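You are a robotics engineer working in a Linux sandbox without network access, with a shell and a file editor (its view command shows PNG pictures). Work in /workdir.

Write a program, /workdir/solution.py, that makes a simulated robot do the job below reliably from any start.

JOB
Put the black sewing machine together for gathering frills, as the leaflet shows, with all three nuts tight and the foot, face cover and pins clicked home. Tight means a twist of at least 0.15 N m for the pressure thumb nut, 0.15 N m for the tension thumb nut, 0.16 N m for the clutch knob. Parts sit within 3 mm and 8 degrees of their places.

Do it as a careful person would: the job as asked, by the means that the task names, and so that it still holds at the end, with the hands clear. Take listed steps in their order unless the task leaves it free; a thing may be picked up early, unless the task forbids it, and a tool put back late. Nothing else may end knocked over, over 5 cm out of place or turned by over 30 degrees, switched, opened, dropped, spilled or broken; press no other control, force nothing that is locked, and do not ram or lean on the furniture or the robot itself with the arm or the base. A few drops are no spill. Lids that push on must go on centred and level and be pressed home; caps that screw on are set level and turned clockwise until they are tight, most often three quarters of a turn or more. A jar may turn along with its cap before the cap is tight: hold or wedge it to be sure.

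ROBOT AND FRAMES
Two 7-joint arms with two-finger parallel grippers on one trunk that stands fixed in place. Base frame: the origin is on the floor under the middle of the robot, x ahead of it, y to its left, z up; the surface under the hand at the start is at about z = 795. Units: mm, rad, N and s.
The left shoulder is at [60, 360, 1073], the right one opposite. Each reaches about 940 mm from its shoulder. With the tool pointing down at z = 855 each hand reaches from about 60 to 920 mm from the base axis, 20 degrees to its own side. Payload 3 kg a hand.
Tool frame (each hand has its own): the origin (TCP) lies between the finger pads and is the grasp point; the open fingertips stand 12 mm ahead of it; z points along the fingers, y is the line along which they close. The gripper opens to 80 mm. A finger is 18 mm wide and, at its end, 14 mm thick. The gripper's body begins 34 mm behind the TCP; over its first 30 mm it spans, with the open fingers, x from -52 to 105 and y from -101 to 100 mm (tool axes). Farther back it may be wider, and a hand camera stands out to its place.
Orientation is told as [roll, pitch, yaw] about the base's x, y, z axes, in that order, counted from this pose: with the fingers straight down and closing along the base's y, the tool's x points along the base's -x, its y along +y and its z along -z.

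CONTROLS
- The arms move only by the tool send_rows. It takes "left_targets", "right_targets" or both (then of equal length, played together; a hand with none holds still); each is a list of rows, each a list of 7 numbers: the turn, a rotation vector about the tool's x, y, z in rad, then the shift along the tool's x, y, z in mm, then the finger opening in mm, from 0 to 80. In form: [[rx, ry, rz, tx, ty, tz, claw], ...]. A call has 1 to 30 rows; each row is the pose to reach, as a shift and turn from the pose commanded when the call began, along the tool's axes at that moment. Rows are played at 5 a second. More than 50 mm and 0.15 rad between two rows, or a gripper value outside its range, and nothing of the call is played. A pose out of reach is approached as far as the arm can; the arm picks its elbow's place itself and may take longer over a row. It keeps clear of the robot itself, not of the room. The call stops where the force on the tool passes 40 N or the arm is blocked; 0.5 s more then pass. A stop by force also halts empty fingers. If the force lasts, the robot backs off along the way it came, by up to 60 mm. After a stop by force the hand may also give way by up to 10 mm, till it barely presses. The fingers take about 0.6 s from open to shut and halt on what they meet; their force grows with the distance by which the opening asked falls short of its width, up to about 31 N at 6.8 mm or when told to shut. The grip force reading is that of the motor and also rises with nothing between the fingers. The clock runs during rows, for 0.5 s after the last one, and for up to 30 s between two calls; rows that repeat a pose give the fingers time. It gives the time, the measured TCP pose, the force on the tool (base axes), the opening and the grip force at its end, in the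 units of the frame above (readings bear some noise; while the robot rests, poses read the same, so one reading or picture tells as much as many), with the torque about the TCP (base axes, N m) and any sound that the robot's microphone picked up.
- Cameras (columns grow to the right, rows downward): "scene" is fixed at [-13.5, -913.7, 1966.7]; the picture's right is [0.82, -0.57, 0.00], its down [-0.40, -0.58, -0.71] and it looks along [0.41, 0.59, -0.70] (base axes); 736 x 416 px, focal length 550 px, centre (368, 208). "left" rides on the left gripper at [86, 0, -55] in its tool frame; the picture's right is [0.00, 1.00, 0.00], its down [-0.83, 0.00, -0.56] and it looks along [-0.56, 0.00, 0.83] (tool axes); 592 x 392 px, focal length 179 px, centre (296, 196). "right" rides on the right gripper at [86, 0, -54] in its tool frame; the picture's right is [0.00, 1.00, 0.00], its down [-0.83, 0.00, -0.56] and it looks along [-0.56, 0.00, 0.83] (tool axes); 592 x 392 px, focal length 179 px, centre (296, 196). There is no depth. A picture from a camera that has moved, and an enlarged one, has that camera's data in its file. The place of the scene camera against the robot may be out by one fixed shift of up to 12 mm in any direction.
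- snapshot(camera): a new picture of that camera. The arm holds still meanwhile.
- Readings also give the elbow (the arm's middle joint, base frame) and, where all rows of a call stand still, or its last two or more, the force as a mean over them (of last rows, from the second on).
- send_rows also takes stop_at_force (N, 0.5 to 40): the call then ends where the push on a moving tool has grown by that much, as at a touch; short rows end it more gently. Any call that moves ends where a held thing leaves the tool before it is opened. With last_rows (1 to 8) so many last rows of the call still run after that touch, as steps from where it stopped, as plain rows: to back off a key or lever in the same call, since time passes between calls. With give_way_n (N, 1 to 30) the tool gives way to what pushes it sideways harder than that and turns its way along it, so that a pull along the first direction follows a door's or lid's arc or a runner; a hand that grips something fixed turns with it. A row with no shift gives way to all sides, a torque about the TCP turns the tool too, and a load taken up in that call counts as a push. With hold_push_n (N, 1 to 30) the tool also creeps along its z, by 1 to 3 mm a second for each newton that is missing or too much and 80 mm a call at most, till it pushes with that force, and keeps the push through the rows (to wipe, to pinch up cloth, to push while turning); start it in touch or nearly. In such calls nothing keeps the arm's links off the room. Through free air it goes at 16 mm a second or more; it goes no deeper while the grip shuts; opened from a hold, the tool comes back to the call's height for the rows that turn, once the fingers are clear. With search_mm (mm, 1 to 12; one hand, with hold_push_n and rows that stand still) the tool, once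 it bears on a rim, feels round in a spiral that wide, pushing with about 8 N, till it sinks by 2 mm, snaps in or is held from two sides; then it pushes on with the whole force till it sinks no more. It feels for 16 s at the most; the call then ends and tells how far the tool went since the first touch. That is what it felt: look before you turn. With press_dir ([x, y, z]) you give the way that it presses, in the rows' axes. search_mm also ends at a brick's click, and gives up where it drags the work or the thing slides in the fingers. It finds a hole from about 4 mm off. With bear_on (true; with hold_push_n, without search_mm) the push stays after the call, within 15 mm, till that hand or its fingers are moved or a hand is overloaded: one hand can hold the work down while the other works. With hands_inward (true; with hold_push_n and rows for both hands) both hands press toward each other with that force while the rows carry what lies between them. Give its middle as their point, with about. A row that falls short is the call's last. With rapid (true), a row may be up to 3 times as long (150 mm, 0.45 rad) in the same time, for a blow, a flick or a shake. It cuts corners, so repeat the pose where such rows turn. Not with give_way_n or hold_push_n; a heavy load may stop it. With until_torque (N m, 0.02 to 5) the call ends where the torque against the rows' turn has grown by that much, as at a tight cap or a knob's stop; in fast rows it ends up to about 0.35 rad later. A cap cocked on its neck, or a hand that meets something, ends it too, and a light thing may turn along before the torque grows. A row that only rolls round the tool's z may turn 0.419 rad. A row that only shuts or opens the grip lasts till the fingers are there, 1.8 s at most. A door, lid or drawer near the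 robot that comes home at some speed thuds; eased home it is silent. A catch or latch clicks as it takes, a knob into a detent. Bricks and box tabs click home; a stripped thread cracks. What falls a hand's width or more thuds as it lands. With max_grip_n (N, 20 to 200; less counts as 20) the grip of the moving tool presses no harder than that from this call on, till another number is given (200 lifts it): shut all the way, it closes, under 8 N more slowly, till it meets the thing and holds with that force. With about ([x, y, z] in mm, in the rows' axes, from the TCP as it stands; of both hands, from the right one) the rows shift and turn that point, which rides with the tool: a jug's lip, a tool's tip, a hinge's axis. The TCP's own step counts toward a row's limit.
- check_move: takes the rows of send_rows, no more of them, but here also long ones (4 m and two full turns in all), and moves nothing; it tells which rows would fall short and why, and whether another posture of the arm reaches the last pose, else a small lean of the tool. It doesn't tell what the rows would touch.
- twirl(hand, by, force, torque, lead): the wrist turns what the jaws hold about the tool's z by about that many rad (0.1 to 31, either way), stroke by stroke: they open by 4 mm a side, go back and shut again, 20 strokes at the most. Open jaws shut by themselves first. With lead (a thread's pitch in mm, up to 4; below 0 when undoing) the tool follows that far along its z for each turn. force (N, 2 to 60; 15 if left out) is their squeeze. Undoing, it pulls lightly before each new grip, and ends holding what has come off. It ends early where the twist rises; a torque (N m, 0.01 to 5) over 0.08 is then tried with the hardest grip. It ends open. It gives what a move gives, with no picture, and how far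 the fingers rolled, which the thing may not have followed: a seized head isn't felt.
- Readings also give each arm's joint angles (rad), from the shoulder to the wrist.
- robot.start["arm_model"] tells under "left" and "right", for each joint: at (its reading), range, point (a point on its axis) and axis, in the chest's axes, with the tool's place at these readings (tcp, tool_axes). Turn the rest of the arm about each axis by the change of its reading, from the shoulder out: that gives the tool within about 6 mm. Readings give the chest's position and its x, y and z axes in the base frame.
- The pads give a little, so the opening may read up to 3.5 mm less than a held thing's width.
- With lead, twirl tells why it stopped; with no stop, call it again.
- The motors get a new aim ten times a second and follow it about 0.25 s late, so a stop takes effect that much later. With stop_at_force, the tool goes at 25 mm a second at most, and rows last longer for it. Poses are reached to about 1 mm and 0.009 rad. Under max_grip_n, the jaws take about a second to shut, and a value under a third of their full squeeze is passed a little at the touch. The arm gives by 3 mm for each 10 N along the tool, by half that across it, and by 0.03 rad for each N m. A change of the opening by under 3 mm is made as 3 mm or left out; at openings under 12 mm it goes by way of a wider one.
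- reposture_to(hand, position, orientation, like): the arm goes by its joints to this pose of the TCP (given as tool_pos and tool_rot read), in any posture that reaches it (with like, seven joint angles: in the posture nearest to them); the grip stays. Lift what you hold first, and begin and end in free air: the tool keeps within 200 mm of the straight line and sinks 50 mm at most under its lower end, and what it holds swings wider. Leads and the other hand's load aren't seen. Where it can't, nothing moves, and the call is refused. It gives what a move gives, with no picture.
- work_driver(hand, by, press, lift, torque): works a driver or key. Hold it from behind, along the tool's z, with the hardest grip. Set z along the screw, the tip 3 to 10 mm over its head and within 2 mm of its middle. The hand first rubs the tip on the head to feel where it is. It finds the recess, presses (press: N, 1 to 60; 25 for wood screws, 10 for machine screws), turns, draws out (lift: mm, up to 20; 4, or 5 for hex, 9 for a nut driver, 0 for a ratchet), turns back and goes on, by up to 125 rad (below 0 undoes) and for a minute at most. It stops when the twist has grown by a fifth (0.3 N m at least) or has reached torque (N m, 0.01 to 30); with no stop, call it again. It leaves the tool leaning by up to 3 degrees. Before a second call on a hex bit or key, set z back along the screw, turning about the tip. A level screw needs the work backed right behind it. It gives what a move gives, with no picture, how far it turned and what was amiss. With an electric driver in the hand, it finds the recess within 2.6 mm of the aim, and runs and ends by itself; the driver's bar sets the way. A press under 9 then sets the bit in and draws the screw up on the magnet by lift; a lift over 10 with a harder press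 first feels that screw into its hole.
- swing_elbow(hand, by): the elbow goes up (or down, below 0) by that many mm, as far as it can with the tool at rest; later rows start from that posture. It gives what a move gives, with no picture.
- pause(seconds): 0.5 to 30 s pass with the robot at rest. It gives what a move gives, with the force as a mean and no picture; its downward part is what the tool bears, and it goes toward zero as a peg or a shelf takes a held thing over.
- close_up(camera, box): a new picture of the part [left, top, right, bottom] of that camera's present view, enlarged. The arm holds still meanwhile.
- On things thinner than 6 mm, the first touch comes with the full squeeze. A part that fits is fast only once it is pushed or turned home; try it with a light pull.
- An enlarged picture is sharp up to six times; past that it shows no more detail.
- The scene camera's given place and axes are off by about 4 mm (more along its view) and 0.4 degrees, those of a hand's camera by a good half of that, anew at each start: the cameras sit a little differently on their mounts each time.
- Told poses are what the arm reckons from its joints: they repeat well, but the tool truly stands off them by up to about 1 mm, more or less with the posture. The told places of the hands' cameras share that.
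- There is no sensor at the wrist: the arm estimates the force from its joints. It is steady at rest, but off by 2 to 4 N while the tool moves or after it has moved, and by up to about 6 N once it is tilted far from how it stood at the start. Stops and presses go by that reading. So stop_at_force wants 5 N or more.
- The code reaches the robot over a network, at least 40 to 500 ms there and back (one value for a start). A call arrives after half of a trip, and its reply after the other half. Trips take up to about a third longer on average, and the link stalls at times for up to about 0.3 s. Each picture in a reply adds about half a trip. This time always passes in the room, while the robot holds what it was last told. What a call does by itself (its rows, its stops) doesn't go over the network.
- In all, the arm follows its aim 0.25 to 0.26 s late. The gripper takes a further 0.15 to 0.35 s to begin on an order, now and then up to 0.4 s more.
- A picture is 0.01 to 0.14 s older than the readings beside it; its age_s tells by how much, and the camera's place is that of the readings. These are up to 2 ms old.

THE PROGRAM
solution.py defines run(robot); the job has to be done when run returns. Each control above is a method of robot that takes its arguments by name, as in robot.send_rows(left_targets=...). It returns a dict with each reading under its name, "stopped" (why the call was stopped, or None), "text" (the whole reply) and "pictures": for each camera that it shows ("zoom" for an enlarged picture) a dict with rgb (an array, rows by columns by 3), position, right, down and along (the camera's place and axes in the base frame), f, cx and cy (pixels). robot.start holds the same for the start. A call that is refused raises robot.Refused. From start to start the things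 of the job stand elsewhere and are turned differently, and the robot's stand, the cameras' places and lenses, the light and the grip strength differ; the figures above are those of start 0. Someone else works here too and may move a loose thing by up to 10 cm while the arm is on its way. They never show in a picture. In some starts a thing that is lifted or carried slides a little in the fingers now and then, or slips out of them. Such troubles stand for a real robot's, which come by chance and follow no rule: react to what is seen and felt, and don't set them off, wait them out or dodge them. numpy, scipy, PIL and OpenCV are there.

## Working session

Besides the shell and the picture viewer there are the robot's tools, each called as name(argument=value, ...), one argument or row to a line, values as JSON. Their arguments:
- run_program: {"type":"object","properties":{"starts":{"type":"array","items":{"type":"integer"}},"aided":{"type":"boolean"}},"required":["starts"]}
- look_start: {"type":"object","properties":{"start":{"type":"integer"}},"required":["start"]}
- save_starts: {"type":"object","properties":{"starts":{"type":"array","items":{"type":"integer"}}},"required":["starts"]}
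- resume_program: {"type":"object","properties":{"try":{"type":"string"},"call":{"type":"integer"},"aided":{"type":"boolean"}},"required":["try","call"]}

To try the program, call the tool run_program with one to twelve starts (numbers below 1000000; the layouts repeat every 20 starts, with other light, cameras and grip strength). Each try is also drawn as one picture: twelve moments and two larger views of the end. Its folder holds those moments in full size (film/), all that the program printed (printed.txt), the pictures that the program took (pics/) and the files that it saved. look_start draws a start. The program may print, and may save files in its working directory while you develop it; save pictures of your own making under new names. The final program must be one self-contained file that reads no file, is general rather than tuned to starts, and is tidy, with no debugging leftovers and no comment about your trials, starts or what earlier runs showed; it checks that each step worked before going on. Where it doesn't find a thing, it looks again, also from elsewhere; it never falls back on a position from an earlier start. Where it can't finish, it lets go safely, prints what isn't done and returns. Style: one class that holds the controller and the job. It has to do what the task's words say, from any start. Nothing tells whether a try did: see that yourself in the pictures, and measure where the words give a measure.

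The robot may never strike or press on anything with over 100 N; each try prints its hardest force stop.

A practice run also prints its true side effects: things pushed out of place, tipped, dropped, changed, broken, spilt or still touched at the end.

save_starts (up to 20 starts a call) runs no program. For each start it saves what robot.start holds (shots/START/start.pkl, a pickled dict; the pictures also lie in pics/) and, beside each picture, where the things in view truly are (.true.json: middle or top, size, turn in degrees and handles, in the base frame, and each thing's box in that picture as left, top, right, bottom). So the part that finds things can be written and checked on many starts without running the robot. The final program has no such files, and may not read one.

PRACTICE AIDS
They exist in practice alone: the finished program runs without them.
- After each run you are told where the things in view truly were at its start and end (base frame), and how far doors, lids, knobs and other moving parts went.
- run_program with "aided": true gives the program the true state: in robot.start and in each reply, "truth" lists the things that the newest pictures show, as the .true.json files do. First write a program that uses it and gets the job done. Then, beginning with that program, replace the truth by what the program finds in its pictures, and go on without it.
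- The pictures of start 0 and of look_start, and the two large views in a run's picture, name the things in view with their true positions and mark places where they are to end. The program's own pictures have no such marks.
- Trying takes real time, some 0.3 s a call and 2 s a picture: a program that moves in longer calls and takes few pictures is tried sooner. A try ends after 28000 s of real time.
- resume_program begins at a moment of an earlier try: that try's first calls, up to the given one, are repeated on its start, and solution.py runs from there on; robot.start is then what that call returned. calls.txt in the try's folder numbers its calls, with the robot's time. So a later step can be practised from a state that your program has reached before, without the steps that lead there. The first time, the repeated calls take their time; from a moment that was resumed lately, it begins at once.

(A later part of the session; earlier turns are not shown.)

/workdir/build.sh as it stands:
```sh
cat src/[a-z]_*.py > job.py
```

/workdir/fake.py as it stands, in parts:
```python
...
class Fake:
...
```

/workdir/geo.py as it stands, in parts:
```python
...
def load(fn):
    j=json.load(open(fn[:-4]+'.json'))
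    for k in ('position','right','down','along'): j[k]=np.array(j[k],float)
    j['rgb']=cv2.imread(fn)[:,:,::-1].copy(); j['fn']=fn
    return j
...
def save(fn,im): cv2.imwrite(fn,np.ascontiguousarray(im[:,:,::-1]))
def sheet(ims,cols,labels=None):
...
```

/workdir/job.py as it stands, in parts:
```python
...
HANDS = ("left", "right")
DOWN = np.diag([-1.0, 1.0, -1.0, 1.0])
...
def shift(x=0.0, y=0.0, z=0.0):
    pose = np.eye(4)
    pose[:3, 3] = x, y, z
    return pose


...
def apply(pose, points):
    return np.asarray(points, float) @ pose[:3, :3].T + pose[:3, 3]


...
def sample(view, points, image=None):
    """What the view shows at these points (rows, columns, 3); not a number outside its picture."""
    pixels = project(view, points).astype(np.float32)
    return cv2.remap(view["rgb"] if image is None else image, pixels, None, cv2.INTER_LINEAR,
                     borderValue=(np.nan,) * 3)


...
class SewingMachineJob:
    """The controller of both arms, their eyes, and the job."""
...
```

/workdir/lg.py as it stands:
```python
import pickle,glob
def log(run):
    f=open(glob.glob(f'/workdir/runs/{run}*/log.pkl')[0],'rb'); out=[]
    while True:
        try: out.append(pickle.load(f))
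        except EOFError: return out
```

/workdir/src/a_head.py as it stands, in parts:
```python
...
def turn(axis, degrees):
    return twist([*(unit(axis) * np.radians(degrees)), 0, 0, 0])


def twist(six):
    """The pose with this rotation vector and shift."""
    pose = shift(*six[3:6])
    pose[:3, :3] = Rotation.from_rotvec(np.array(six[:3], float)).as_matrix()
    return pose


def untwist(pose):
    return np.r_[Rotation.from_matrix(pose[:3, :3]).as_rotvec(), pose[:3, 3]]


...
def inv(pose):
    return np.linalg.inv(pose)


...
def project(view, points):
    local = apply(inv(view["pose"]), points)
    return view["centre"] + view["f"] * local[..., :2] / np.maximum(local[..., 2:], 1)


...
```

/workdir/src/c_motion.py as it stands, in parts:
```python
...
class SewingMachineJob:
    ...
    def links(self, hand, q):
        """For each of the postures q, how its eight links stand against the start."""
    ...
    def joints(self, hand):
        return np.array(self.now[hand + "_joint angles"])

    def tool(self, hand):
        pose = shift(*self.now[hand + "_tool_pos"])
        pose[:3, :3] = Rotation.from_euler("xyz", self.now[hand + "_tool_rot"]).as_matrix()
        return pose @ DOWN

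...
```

View /workdir/v/b.png

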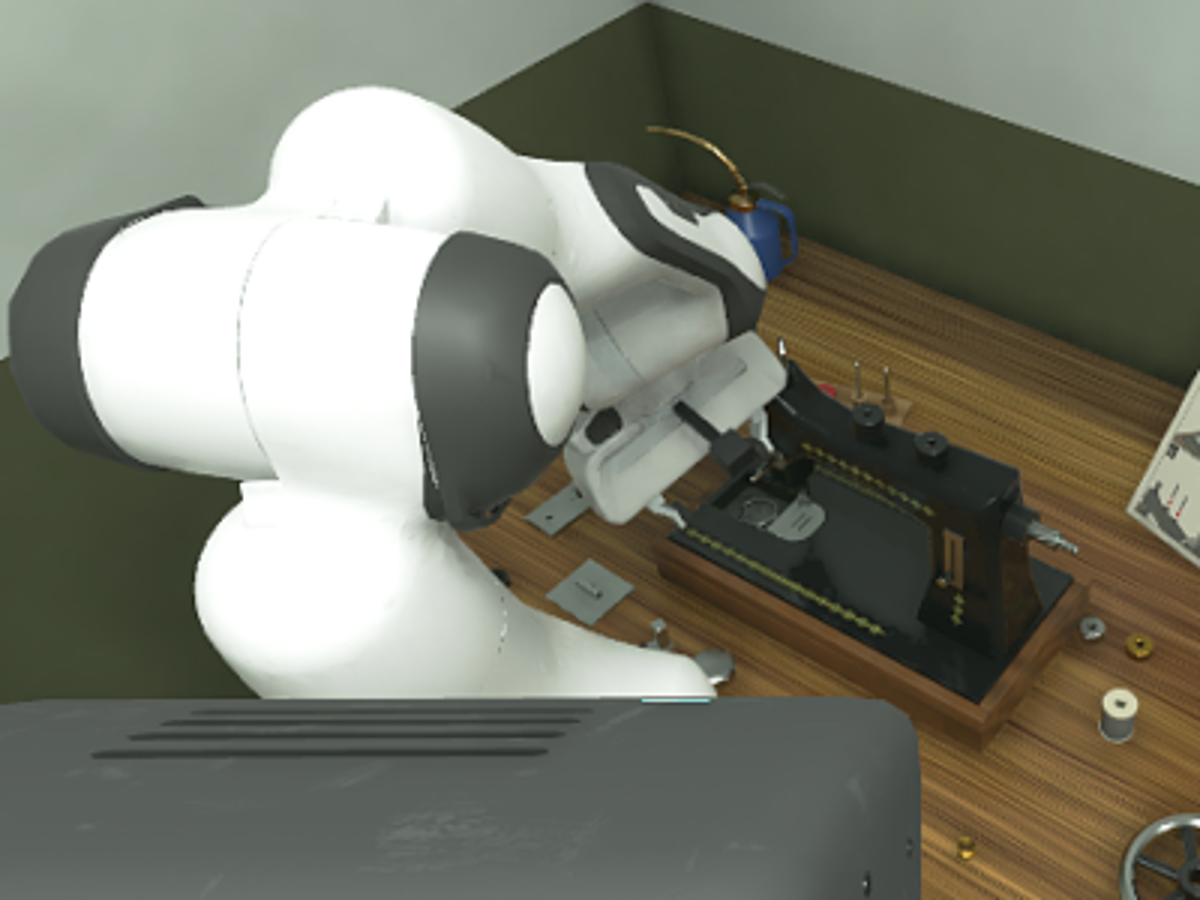

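```bash
cd /workdir; cat > t_cal.py <<'E'
from job import *
import pickle,glob,time
from geo import save,sheet
np.set_printoptions(precision=2,suppress=True,linewidth=170)
def views(r):
    V=pickle.load(open(glob.glob(f'/workdir/runs/{r}/views.pkl')[0],'rb'))
    for v in V: v['rgb']=v['rgb'].astype(np.float32)
    return V
def plane(frame,half,step):
    x,y=np.meshgrid(*(np.arange(-h,h+step/2,step) for h in half),indexing='ij')
    return apply(frame,np.dstack([x,y,0*x]))
def diamonds(view,frame,half,step):
    points=plane(frame,half,step); r,g,b=np.moveaxis(sample(view,points),2,0)
    yellow=np.nan_to_num(np.minimum(r,g)-b)
    x,y,_=np.moveaxis(np.abs(plane(np.eye(4),(8,8),step)),2,0)
    mark=((np.abs(x+y-5.1)<1.7)|(np.hypot(x,y-8.1)<1.6)).astype(np.float32)
    mark=cv2.GaussianBlur(mark,(0,0),1.0)
    match=cv2.matchTemplate(yellow,mark,cv2.TM_CCOEFF_NORMED)
    edge=len(mark)//2
    return match,points[edge:-edge,edge:-edge],yellow
if __name__=='__main__':
  ims=[]
  for f in sorted(glob.glob('runs/017*')):
    V=views(f[5:]); v=V[0]
    m,pts,y=diamonds(v,shift(540,150,800.3),(220,450),1.0)
    pk=np.argwhere((m==ndimage.maximum_filter(m,9))&(m>0.5))
    P=pts[pk[:,0],pk[:,1]]; print(f,len(P),(m[pk[:,0],pk[:,1]]>0.6).sum())
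    im=np.dstack([np.clip(y[8:-8,8:-8]*2,0,255)]*3).astype(np.uint8).copy()
    for a,b in pk: cv2.circle(im,(int(b),int(a)),6,(255,0,0) if m[a,b]>.6 else (0,0,255))
    ims.append(im)
  save('v/a.png',sheet(ims,2))
E
python t_cal.py
```

```text
runs/017_start100 403 200
runs/017_start101 432 240
runs/017_start102 444 198
runs/017_start103 353 198
runs/017_start107 382 161
runs/017_start108 419 210
runs/017_start109 497 245
runs/017_start111 402 188
```

View /workdir/v/a.png

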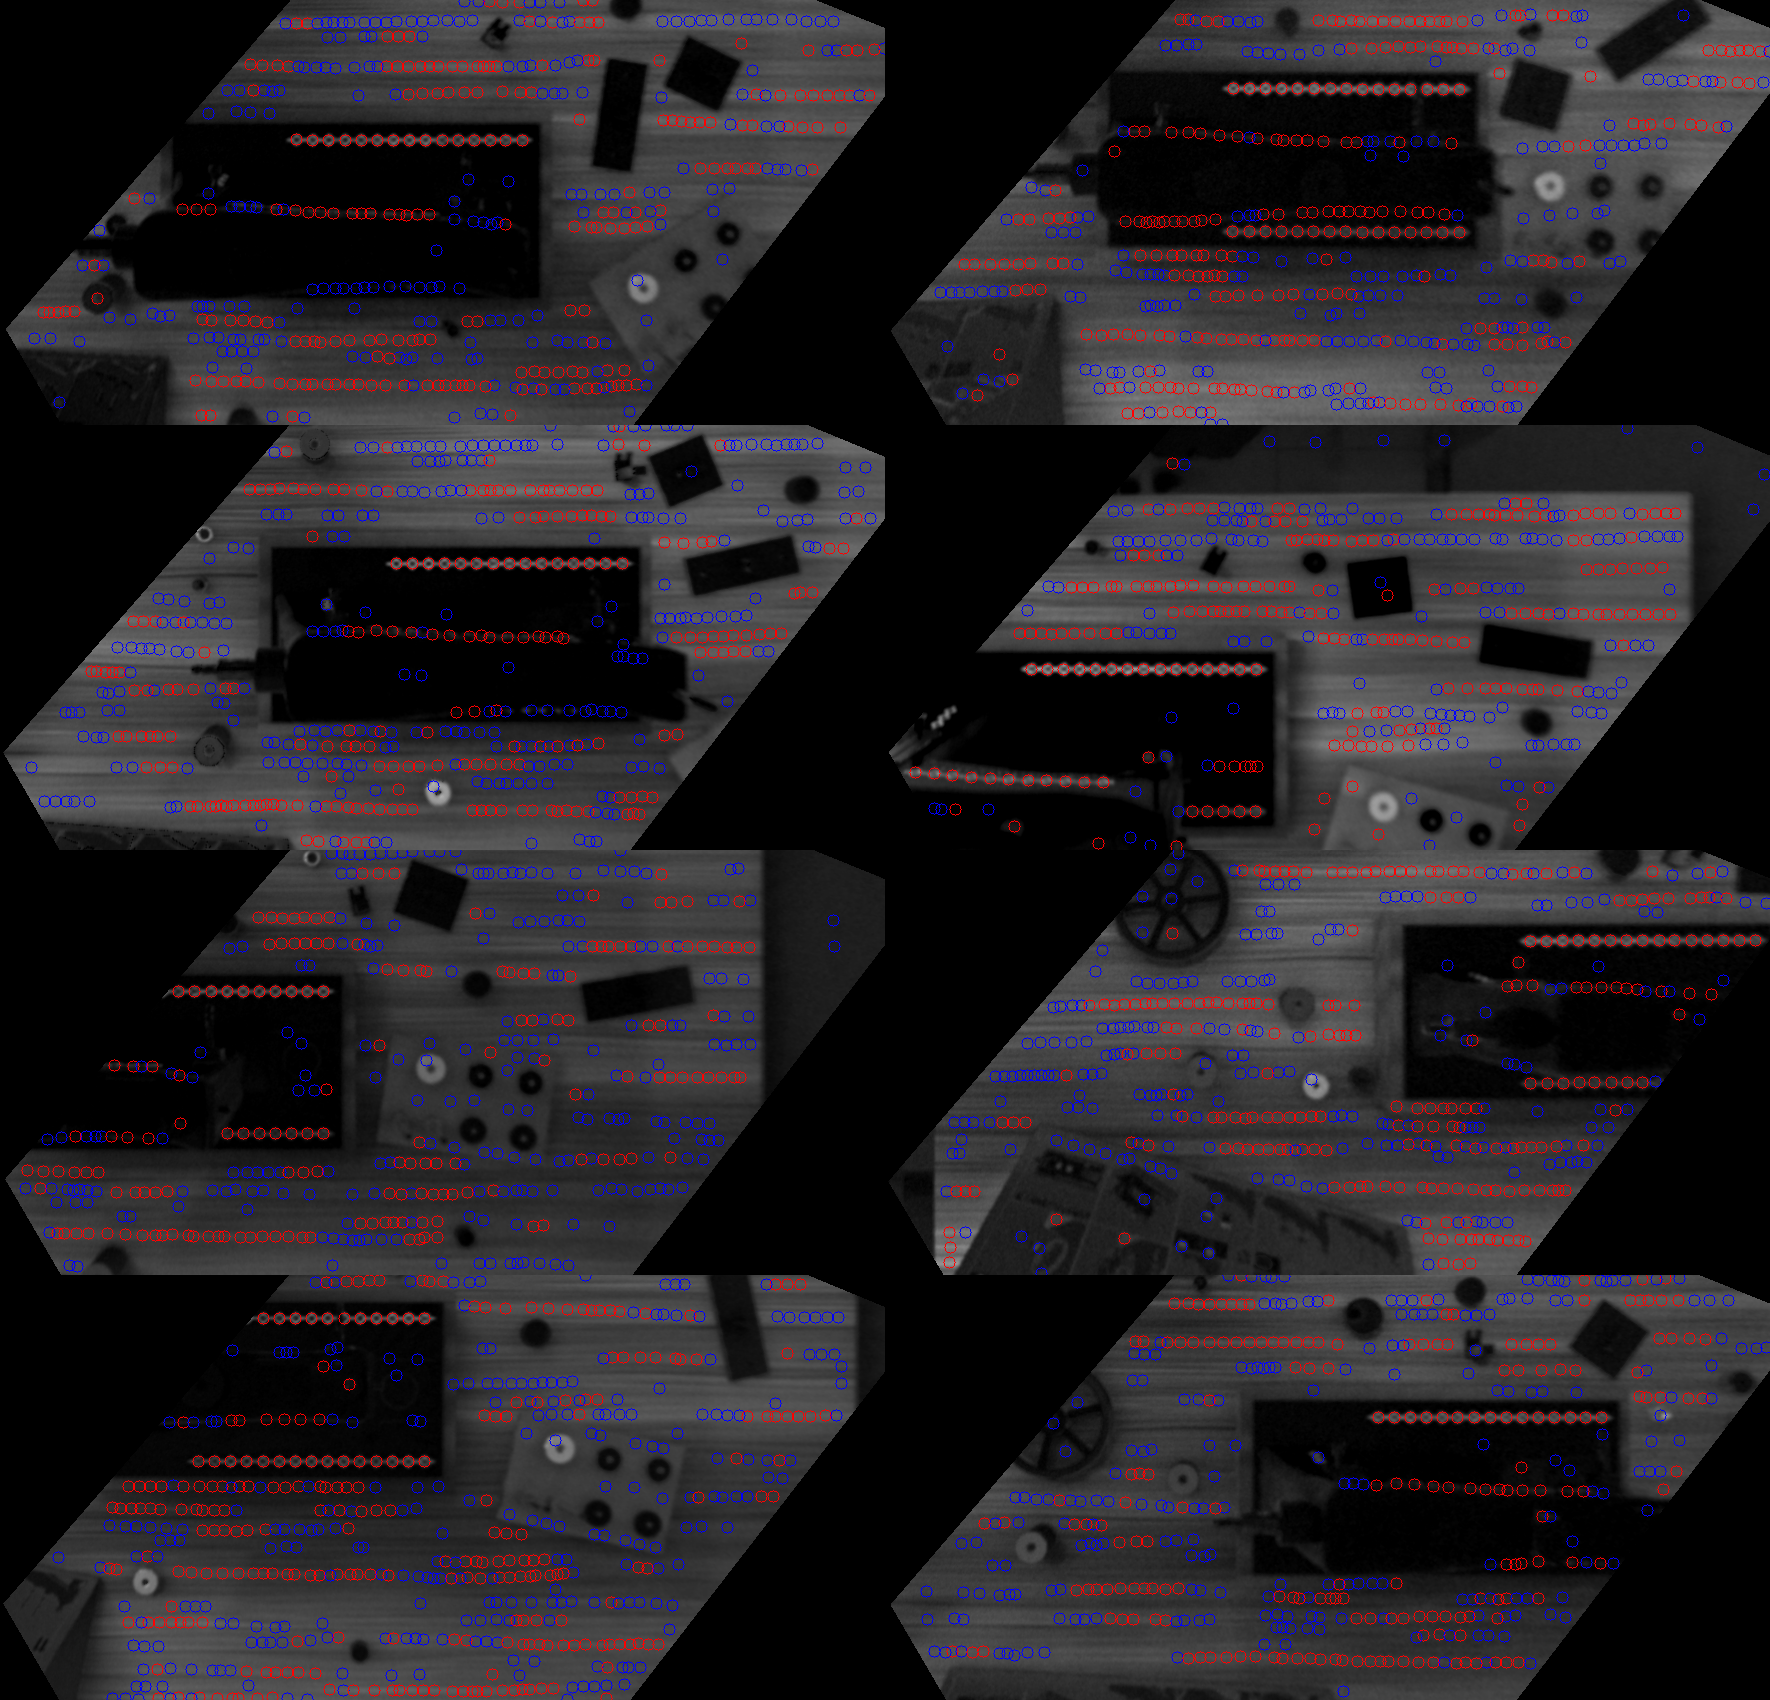

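```bash
cd /workdir; cat >> src/a_head.py <<'E'


def plane(frame, half, step):
    """A grid of points (x, y, 3) on the frame's xy plane, so far to either side of its origin."""
    x, y = np.meshgrid(*(np.arange(-round(h / step), round(h / step) + 1) * step for h in half), indexing="ij")
    return apply(frame, np.dstack([x, y, 0 * x]))


def yellowness(rgb):
    return rgb[..., :2].min(-1) - rgb[..., 2]
E
cat >> src/b_const.py <<'E'

# The gilt diamonds along the bed's front and back edges.
BED_HEIGHT = 800.0
DIAMONDS = np.array([(x, 161.0 - 16.13 * k, 0.0) for x in (-71.5, 71.5) for k in range(15)])
E
cat >> src/d_eyes.py <<'E'

    @staticmethod
    def gilding(points, middles):
        """1 where these points of the bed lie on one of the diamonds, else 0."""
        x, y = np.moveaxis(np.abs(points[..., None, :2] - middles[:, :2]), -1, 0)
        return ((np.abs(x + y - 5.1) < 1.7) | (np.hypot(x, y - 8.1) < 1.6)).any(-1).astype(np.float32)

    def match_bed(self, views):
        """The machine's pose that best fits the black bed's front edge and its diamonds, and the score."""
        origin = shift(-80, 0, 0)
        points = plane(origin, (40, 210), 2)
        off_bed = (points[..., 0] < -89) | (np.abs(points[..., 1]) > 180)
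        pattern = cv2.GaussianBlur(0.6 * off_bed + 1.5 * self.gilding(points, DIAMONDS), (0, 0), 0.8)
        best = 0, None
        for yaw in range(-10, 11):
            frame = shift(460, 150, BED_HEIGHT) @ turn(Z, yaw)
            points = plane(frame, (260, 620), 2)
            seen = np.fmax.reduce([yellowness(sample(view, points)) for view in views])
            seen = np.nan_to_num(seen, nan=np.nanmean(seen) / 2)
            match = cv2.matchTemplate(seen, pattern.astype(np.float32), cv2.TM_CCOEFF_NORMED)
            if match.max() > best[0]:
                corner = np.unravel_index(match.argmax(), match.shape)
                frame[:3, 3] = points[tuple(np.add(corner, np.array(pattern.shape) // 2))]
                best = match.max(), frame @ inv(origin)
        return best

    def find_diamonds(self, view):
        """The diamonds that the view shows, as their places on the bed and their pixels."""
        mark = cv2.GaussianBlur(self.gilding(plane(np.eye(4), (8, 8), 1 / 3), np.zeros((1, 3))), (0, 0), 1.5)
        found = []
        for diamond in DIAMONDS:
            seen = yellowness(sample(view, plane(self.machine @ shift(*diamond), (15, 15), 1 / 3)))
            if not seen.std() > 4:
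                continue
            match = cv2.matchTemplate(seen, mark, cv2.TM_CCOEFF_NORMED)
            i, j = np.unravel_index(match.argmax(), match.shape)
            if match[i, j] > 0.78 and 0 < min(i, j) and max(i, j) < len(match) - 1:
                peak = [k + (a - c) / (2 * (a - 2 * b + c)) for k, (a, b, c) in
                        ((i, match[i - 1:i + 2, j]), (j, match[i, j - 1:j + 2]))]
                offset = np.r_[(np.array(peak) - len(match) // 2) / 3, 0]
                found.append([*diamond, *project(view, apply(self.machine, diamond + offset))])
        return np.array(found)

    def adjust(self, sightings):
        """Fits the machine's pose and the cameras' seats on their mounts to the diamonds seen."""
        guess = self.machine

        def unpack(x):
            return guess @ twist([0, 0, *x[:4]]), dict(left=twist(x[4:10]), right=twist(x[10:]))

        def misses(x):
            machine, mount = unpack(x)
            out = [x[4:] / np.tile(np.repeat([0.004, 2.0], 3), 2)]
            for view, found in sightings:
                view = dict(view, pose=view["told"] @ mount[view["hand"]])
                points = apply(machine, found[:, :3])
                scale = apply(inv(view["pose"]), points)[:, 2:] / view["f"]
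                out.append(((project(view, points) - found[:, 3:]) * scale / 0.25 / np.sqrt(len(found) / 3)).ravel())
            return np.concatenate(out)

        fit = least_squares(misses, np.zeros(16), loss="soft_l1", x_scale="jac")
        self.machine, self.mount = unpack(fit.x)
        return fit
E
sh build.sh; cat > t_cal.py <<'E'
from job import *
import pickle,glob,time
from geo import save,sheet,gam
from fake import Fake
np.set_printoptions(precision=2,suppress=True,linewidth=170)
def views(r):
    V=pickle.load(open(glob.glob(f'/workdir/runs/{r}/views.pkl')[0],'rb'))
    for v in V: v['rgb']=v['rgb'].astype(np.float32)
    return V
def calibrated(f,verbose=False):
    k=int(f.split('start')[-1]); V=views(f.split('/')[-1]); J=SewingMachineJob(Fake(k)); t=time.time()
    sc,J.machine=J.match_bed([v for v in V if v['tag']=='coarse']); m0=J.machine
    S=[(v,J.find_diamonds(v)) for v in V if v['tag']=='cal']
    fit=J.adjust([s for s in S if len(s[1])>2])
    for v in V: v['pose']=v['told']@J.mount[v['hand']]
    if verbose:
        print(k,round(sc,2),untwist(m0)[2:],untwist(J.machine)[2:]*[1000,1,1,1],[len(s[1]) for s in S],round(time.time()-t,1))
        print('    ',fit.x[4:]*np.tile([1000]*3+[1]*3,2),np.sqrt(np.diag(np.linalg.inv(fit.jac.T@fit.jac)))[[1,2,3,7,8,9,13,14,15]])
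        print('    ',np.array([np.linalg.norm((project(v,apply(J.machine,d[:,:3]))-d[:,3:]).mean(0))*np.linalg.norm(v['pose'][:3,3]-apply(J.machine,d[:,:3].mean(0)))/v['f'] for v,d in S if len(d)]))
    return J,V
if __name__=='__main__':
  for f in sorted(glob.glob('runs/017*')): calibrated(f,True)
E
python t_cal.py
```

```text
100 0.88 [  0. 540.  68. 800.] [  3.77 540.12  70.59 799.88] [14, 18, 13, 20, 23, 16, 14, 13, 14, 23, 16, 18] 1.3
     [-3.94  1.63  0.39 -1.7  -0.62 -1.7  -1.56  2.33 -4.39 -1.05 -0.23  0.5 ] [0.1  0.1  0.13 0.38 0.46 0.35 0.42 0.38 0.32]
     [0.1  0.46 0.84 0.72 0.58 0.82 0.96 0.57 0.25 1.22 0.49 0.63]
101 0.87 [  0. 488. 120. 800.] [ -6.77 489.48 120.94 799.45] [14, 19, 18, 14, 18, 15, 14, 14, 14, 23, 16, 17] 1.2
     [ 3.72 -5.13  7.94  3.09  0.57  2.4  -1.59  1.64  3.51 -1.04  0.9   1.47] [0.13 0.1  0.17 0.53 0.47 0.37 0.38 0.44 0.34]
     [1.14 0.31 0.14 0.62 0.61 0.81 0.4  0.67 0.48 1.6  0.93 0.54]
102 0.92 [  0. 538. 168. 800.] [  2.1  540.03 170.84 800.13] [14, 19, 18, 20, 20, 16, 15, 13, 14, 26, 16, 17] 1.3
     [-2.44 -2.47 -6.87  0.99 -2.06 -2.71  3.17  1.34 -1.71 -1.6   3.11  2.24] [0.1  0.1  0.12 0.38 0.46 0.29 0.36 0.4  0.31]
     [0.35 0.04 0.2  0.5  0.66 0.33 0.9  0.54 0.25 0.22 0.81 0.32]
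103 0.84 [  0. 644. -82. 800.] [  7.8  640.28 -79.36 800.26] [14, 18, 9, 24, 15, 18, 14, 10, 14, 14, 15, 17] 1.2
     [-3.32 -0.85 -1.52 -0.63 -1.87 -2.36 10.08  5.39 -9.2   2.65  4.12 -2.37] [0.1  0.1  0.14 0.45 0.45 0.43 0.49 0.49 0.51]
     [0.79 0.5  1.43 0.76 0.32 0.7  1.03 0.77 0.05 1.05 0.45 0.74]
107 0.65 [   0.  540. -130.  800.] [  -4.42  539.15 -129.55  799.74] [14, 18, 18, 24, 25, 19, 14, 13, 14, 22, 13, 18] 1.2
     [ 7.18 -1.98  2.02  3.4  -0.09  4.27  0.14  3.42  5.17 -0.36  0.49 -2.61] [0.09 0.08 0.14 0.41 0.45 0.35 0.37 0.36 0.33]
     [0.41 0.34 0.27 0.28 0.45 0.41 0.57 0.39 0.33 0.72 0.51 0.18]
108 0.88 [  0. 490. 402. 800.] [  0.24 489.97 403.86 800.59] [13, 8, 17, 16, 11] 0.8
     [ 0.53 -0.28 -2.95 -0.86 -0.33 -1.02 -0.19 -2.44  2.96  1.94  0.91 -1.48] [0.24 0.22 0.41 0.94 0.92 0.8  0.46 0.6  0.54]
     [0.05 0.04 0.02 0.01 0.  ]
109 0.67 [  0. 442. -28. 800.] [ -2.42 440.39 -29.98 800.5 ] [14, 18, 18, 23, 24, 16, 15, 12, 15, 12, 15, 17] 1.2
     [-0.03  3.15 -1.27 -1.64  2.25 -0.39 -2.66 -3.86  1.27  1.89 -2.3  -0.42] [0.1  0.08 0.12 0.35 0.38 0.31 0.38 0.4  0.29]
     [0.28 0.17 0.11 0.9  0.37 0.6  0.34 0.45 0.37 0.14 0.24 0.42]
111 0.93 [  0. 542. 264. 800.] [-17.22 544.06 257.87 798.57] [0, 19, 16, 9, 13, 0, 0, 14, 14, 12, 7, 15] 1.1
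     [-39.67   1.54  21.65  -7.   -10.08  -5.72 -11.5   10.61  14.8    0.15  -3.73  -0.1 ] [0.34 0.22 0.37 1.05 1.27 0.72 0.67 0.71 0.62]
     [0.55 0.64 0.38 4.04 1.49 1.05 6.11 5.2  3.64]
```

```bash
cd /workdir; cat > t_kin.py <<'E'
from t_cal import *
from lg import log
def addq(J,V,f):
    L=log(f.split('/')[-1])
    for v in V:
        h=v['hand']; tool=v['told']@inv(J.lens[h])
        r=min(L,key=lambda a:np.linalg.norm(np.array(a[3][h+'_tool_pos'])-tool[:3,3]))[3]; v['q']=np.array(r[h+'_joint angles'])
def fitk(J,S,sj,sp=0,sg=0):
    g=J.machine; W=[]
    for v,d in S:
        a=J.arms[v['hand']]; l=J.links(v['hand'],v['q'])[0]
        ax=(l[:7,:3,:3]@a['axis'][...,None])[...,0]; pt=(l[:7,:3,:3]@a['point'][...,None])[...,0]+l[:7,:3,3]
        W.append(np.c_[ax,np.cross(pt,ax)])
    def res(x,show=False):
        m=g@twist([0,0,*x[:4]]); out=[x[4:16]/np.tile(np.repeat([0.004,2.0],3),2),x[16:]/sj]; e=[]
        for (v,d),w in zip(S,W):
            i=v['hand']=='right'; c=dict(v,pose=twist(x[16+7*i:23+7*i]@w)@v['told']@twist(x[4+6*i:10+6*i]))
            p=apply(m,d[:,:3]); r=(project(c,p)-d[:,3:])*apply(inv(c['pose']),p)[:,2:]/v['f']; out.append(r.ravel()/0.1/np.sqrt(len(d)/3)); e.append(np.sqrt((r**2).sum(1).mean()))
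        return (np.array(e),m) if show else np.concatenate(out)
    fit=least_squares(res,np.zeros(30),loss='soft_l1',x_scale='jac'); e,m=res(fit.x,True)
    return e,untwist(m)[2:]*[1000,1,1,1],fit.x
if __name__=='__main__':
  for f in sorted(glob.glob('runs/017*'))[:5]:
    J,V=calibrated(f); addq(J,V,f)
    S=[(v,d) for v in V if v['tag'] in('cal','wide') for d in [J.find_diamonds(v)] if len(d)>4]
    for sj in (1e-7,1e-3):
        e,m,x=fitk(J,S,sj); print(f[-3:],e,m)
    print('     ',x[16:]*1000)
E
python t_kin.py
```

```text
100 [0.3  0.91 0.9  0.9  1.04 1.2  0.6  0.56 0.44 0.17 0.9  0.29 0.5  0.4  1.41] [  3.31 539.92  70.83 800.11]
100 [0.15 0.11 0.12 0.14 0.15 0.12 0.08 0.25 0.06 0.15 0.1  0.23 0.12 0.22 0.26] [ -0.34 539.64  70.44 799.98]
      [ 1.03  0.48  0.25 -0.92 -0.09 -0.48  0.01  1.47  1.34 -0.8  -0.57 -0.12 -0.56 -0.  ]
101 [1.48 0.37 0.54 0.56 0.68 0.98 0.37 1.   0.21 0.61 0.18 1.87 1.25 0.85 0.49 0.35] [ -2.06 489.9  121.4  799.1 ]
101 [0.24 0.15 0.12 0.14 0.13 0.18 0.07 0.13 0.09 0.11 0.15 0.24 0.1  0.17 0.09 0.09] [ -1.12 489.63 120.93 800.92]
      [ 2.13 -0.16  0.39  0.53 -0.57 -0.23  0.11  0.21 -0.48 -1.54 -0.98 -0.47  0.66 -0.25]
102 [0.41 0.23 0.2  0.61 0.95 0.43 0.07 0.68 0.42 0.19 0.5  0.71 0.33 0.11 0.53] [  3.34 540.08 171.06 800.18]
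102 [0.16 0.1  0.18 0.16 0.23 0.09 0.06 0.05 0.1  0.1  0.13 0.12 0.11 0.09 0.05] [ -0.31 538.94 170.72 800.34]
      [ 1.45  1.84 -0.64 -0.24  0.97  0.42  0.08  1.85 -0.14  0.12  0.11  0.31  0.59  0.12]
103 [1.14 1.17 0.98 1.16 1.04 1.52 0.37 0.67 0.48 0.19 0.83 0.39 0.54 0.27 0.67] [  1.32 639.51 -79.6  800.47]
103 [0.06 0.09 0.07 0.1  0.09 0.05 0.08 0.09 0.12 0.13 0.12 0.06 0.19 0.23 0.2 ] [  0.5  639.93 -79.   800.82]
      [-1.43 -0.41  0.73 -0.67 -0.59  0.11 -0.13  1.58 -1.24  0.39  1.12  1.49 -1.54 -0.01]
107 [0.51 0.35 0.6  0.43 0.51 0.48 0.31 0.58 0.4  0.26 0.7  0.4  0.33 0.39 1.2 ] [  -2.49  539.34 -129.46  799.7 ]
107 [0.1  0.09 0.06 0.15 0.14 0.14 0.09 0.14 0.16 0.12 0.17 0.11 0.13 0.06 0.08] [  -1.02  538.97 -129.99  800.2 ]
      [ 1.32  0.09  0.86 -0.15 -0.01  0.05  0.15 -1.77 -0.67  0.96  0.34  0.25 -0.   -0.01]
```

```bash
cd /workdir; python - <<'E'
from lg import *
from feas import *
def T(r,h):
    p=shift(*r[h+'_tool_pos']); p[:3,:3]=Rotation.from_euler('xyz',r[h+'_tool_rot']).as_matrix(); return p@DOWN
L=log('016_start0'); cmd={}
for i,(n,name,kw,r) in enumerate(L[:75]):
    if name=='reposture_to':
        h=kw['hand']; p=shift(*kw['position']); p[:3,:3]=Rotation.from_euler('xyz',kw['orientation']).as_matrix(); cmd[h]=p@DOWN; d=''
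    else:
        h='left' if 'left_targets' in kw else 'right'; old=cmd[h]; cmd[h]=cmd[h]@twist(kw[h+'_targets'][-1][:6]); d=(cmd[h]-old)[:3,3].round(1),len(kw[h+'_targets'])
    e=T(r,h)[:3,3]-cmd[h][:3,3]
    if name!='reposture_to' or L[i+1][1]!='reposture_to': print(n,name[:4],h[0],e.round(1),(untwist(inv(cmd[h])@T(r,h))[:3]*1000).round(0),d,'STOP' if r['stopped'] else '')
    if r['stopped']: cmd[h]=T(r,h)
E
```

```text
1 repo r [-0.8 -0.1  0.2] [-0. -1. -3.]  Traceback (most recent call last):
  File "<stdin>", line 10, in <module>
KeyError: 'left'
```

```bash
cd /workdir; python - <<'E'
from lg import *
from feas import *
def T(r,h):
    p=shift(*r[h+'_tool_pos']); p[:3,:3]=Rotation.from_euler('xyz',r[h+'_tool_rot']).as_matrix(); return p@DOWN
L=log('016_start0'); cmd={h:T(L[0][3],h) for h in HANDS}
for i,(n,name,kw,r) in enumerate(L[:72]):
    if name=='reposture_to':
        h=kw['hand']; p=shift(*kw['position']); p[:3,:3]=Rotation.from_euler('xyz',kw['orientation']).as_matrix(); cmd[h]=p@DOWN; d=''
    else:
        h='left' if 'left_targets' in kw else 'right'; old=cmd[h]; cmd[h]=cmd[h]@twist(kw[h+'_targets'][-1][:6]); d=(cmd[h]-old)[:3,3].round(1),len(kw[h+'_targets'])
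    e=T(r,h)[:3,3]-cmd[h][:3,3]
    if name!='reposture_to' or L[i+1][1]!='reposture_to': print(n,name[:4],h[0],e.round(1),(untwist(inv(cmd[h])@T(r,h))[:3]*1000).round(0),*d,'STOP' if r['stopped'] else '')
    if r['stopped']: cmd[h]=T(r,h)
E
```

```text
1 repo r [-0.8 -0.1  0.2] [-0. -1. -3.] 
2 send l [-0.1  0.   0. ] [ 0. -0. -0.] [0. 0. 0.] 2 
3 repo l [-0.2  0.6  0.2] [-5.  2. -0.] 
4 send l [-0.6 -0.3  0.2] [-0. -0. -1.] [  0.1  -1.  -68.2] 3 
5 send l [-0.3 -0.2  0.1] [ 5. -2. -3.] [  0.5   1.3 -12. ] 4 
6 send l [-0.2 -0.1  0.2] [-4. -1. -4.] [0. 0. 0.] 2 
7 send l [ 0.3 -0.1 -0.2] [-0. -3.  3.] [-0.4 -0.2 10. ] 3 
8 send l [-0.5  0.1 -0.3] [-3. -1. -0.] [-0.3 -0.2 70.4] 3 
9 repo l [0.2 0.  0.1] [ 0. -0. -1.] 
10 send l [-0.3  0.5  0. ] [ 1.  2. -1.] [ -0.2   0.  -42.1] 2 
11 send l [ 0.1 -0.1  2.4] [ 2.  4. -2.] [  0.6  -0.5 -10.9] 8 
12 send l [ 0.  -0.   2.5] [ 2.  4. -2.] [0. 0. 0.] 2 
13 send l [ 0.4  0.  -0. ] [ 2.  4. -2.] [-0. -0. 10.] 3 
14 send l [ 0.1  0.3 -0.4] [ 3.  6. -2.] [-0.5  0.4 40.5] 2 
16 repo l [ 0.6 -0.5 -0.2] [ 0. -0.  0.] 
17 send r [0.3 0.1 0.2] [ 2. -3. -4.] [0. 0. 0.] 2 
19 repo r [ 0.1 -0.3 -0.5] [3. 2. 2.] 
20 send r [-0.2  0.   0.2] [-2.  1. -1.] [ 29.5  -4.8 -29.5] 5 
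21 send r [-0.2 -0.1  0.1] [-2.  1. -1.] [0. 0. 0.] 2 
22 send r [-0.4  0.4 -0. ] [1. 1. 1.] [ 0.2 -0.3  2.4] 1 
23 send r [-0.2  0.   0.1] [3. 4. 1.] [ 16.2 -97.3   0.1] 4 
24 send r [-0.3  0.1  0.1] [-2.  3.  1.] [39.7  0.5 -2.6] 2 
26 send r [-0.4 -0.1 -0.1] [-7.  1.  1.] [10.6 -0.2 -0.1] 11 
28 send r [-0.5  0.1  0. ] [0. 1. 6.] [0. 0. 0.] 2 
29 send r [-0.1  0.2 -0.4] [-2.  5.  1.] [-25.3  -0.1   1.6] 1 
30 send r [ 0.4  0.  -0.2] [ 1. -0. -1.] [0. 0. 0.] 2 
32 send r [-0.  0.  0.] [ 6. -1. -1.] [ 6.1 47.4 -1.4] 2 
33 send r [-14.2   0.8   0.5] [10. -1.  0.] [25.5  0.1 -0.3] 26 STOP
35 send r [1.7 1.1 0. ] [18.  2. 19.] [0. 0. 0.] 15 
36 send r [13.4 -1.2 -0.3] [-11.   0.  -1.] [-20.5  -2.5  -0.5] 1 
38 send r [13.5 -1.9 -0.9] [-11.   2.   3.] [-48.3  -3.8  59.6] 3 
43 repo l [ 0.1 -0.3 -0.1] [-1. -1. -0.] 
44 send l [ 0.2 -0.2 -0.6] [-1. -0.  2.] [0. 0. 0.] 5 
45 send l [-0.2 -0.3  0.3] [-3. -0.  5.] [-0.1  0.2 -9.4] 10 
46 send l [-0.8  0.7 -0.5] [ 1.  1. -3.] [  0.5  -0.  -50.9] 2 
47 send l [-0.1 -0.1 -0.4] [-2. -1.  2.] [ 0.5 -0.9 60.8] 3 
48 send l [-0.1 -0.2 -0.3] [-4. -1.  6.] [ -0.8   0.8 -60.1] 13 
57 repo l [-0.1  0.3  0. ] [-2. -1. -1.] 
58 send l [-0.   0.3  0. ] [-2. -1. -1.] [0. 0. 0.] 5 
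59 send l [0.  0.8 0.4] [-4. -3. -1.] [  0.   -0.3 -10. ] 11 
60 send l [-0.1  0.3  0.1] [ 1. -1. -5.] [ -0.1  -0.3 -50.4] 2 
61 send l [-0.  -0.  -0.2] [ 1. -1. -4.] [ 0.3  0.1 60.3] 3 
62 send l [ 0.2 -0.4 -0.4] [-1.  1. -3.] [ -0.4   0.8 -59.7] 12 
63 send l [ 0.7  0.5 -0.1] [-3.  3.  1.] [ 390.4 -141.   109.6] 22 
70 repo l [-0.2  0.1 -0.2] [-2.  0. -1.] 
71 send l [ 0.   0.3 -0.4] [-2.  0. -1.] [0. 0. 0.] 5 
72 send l [-0.4  0.4  0.5] [-4.  0. -2.] [-0.1 -0.3 -9.6] 10 
73 send l [-0.  -0.5  0. ] [-4.  2. -1.] [  0.3  -0.1 -50.9] 2 
74 send l [ 0.4 -0.2  0.3] [-4.  4. -1.] [ 0.1  1.  60.5] 3 
75 send l [ 0.5 -0.3 -0.1] [ 1. -1.  0.] [ -1.   -0.6 -60.3] 13 
77 repo l [-0.3  0.2 -0.1] [ 3. -2.  1.] 
```

```bash
cd /workdir; python - <<'E'
from t_cal import *
rows={}
for f in sorted(glob.glob('runs/017*')):
    for v in views(f[5:]):
        if v['tag']=='part':
            u=project(dict(v,pose=v['told']),v['truth']['centre']).astype(int); im=cv2.copyMakeBorder(v['rgb'].astype(np.uint8),100,100,100,100,0)
            rows.setdefault(v['name'],[]).append(im[u[1]+100-55:u[1]+100+55,u[0]+100-55:u[0]+100+55])
ims=[]
names=[n for n in rows if n not in('spoked hand wheel','face cover','bobbin cover plate','clutch washer')]
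print(names)
for n in names: ims+= [cv2.resize(i,None,fx=1.6,fy=1.6,interpolation=cv2.INTER_CUBIC) for i in (rows[n]+[np.zeros((110,110,3),np.uint8)]*10)[:10]]
save('v/a.png',sheet(ims,10))
E
```

```text
['tension thumb nut', 'cotton reel', 'pressure thumb nut', 'short spring', 'bobbin case', 'wound bobbin', 'gathering foot', 'long spring']
```

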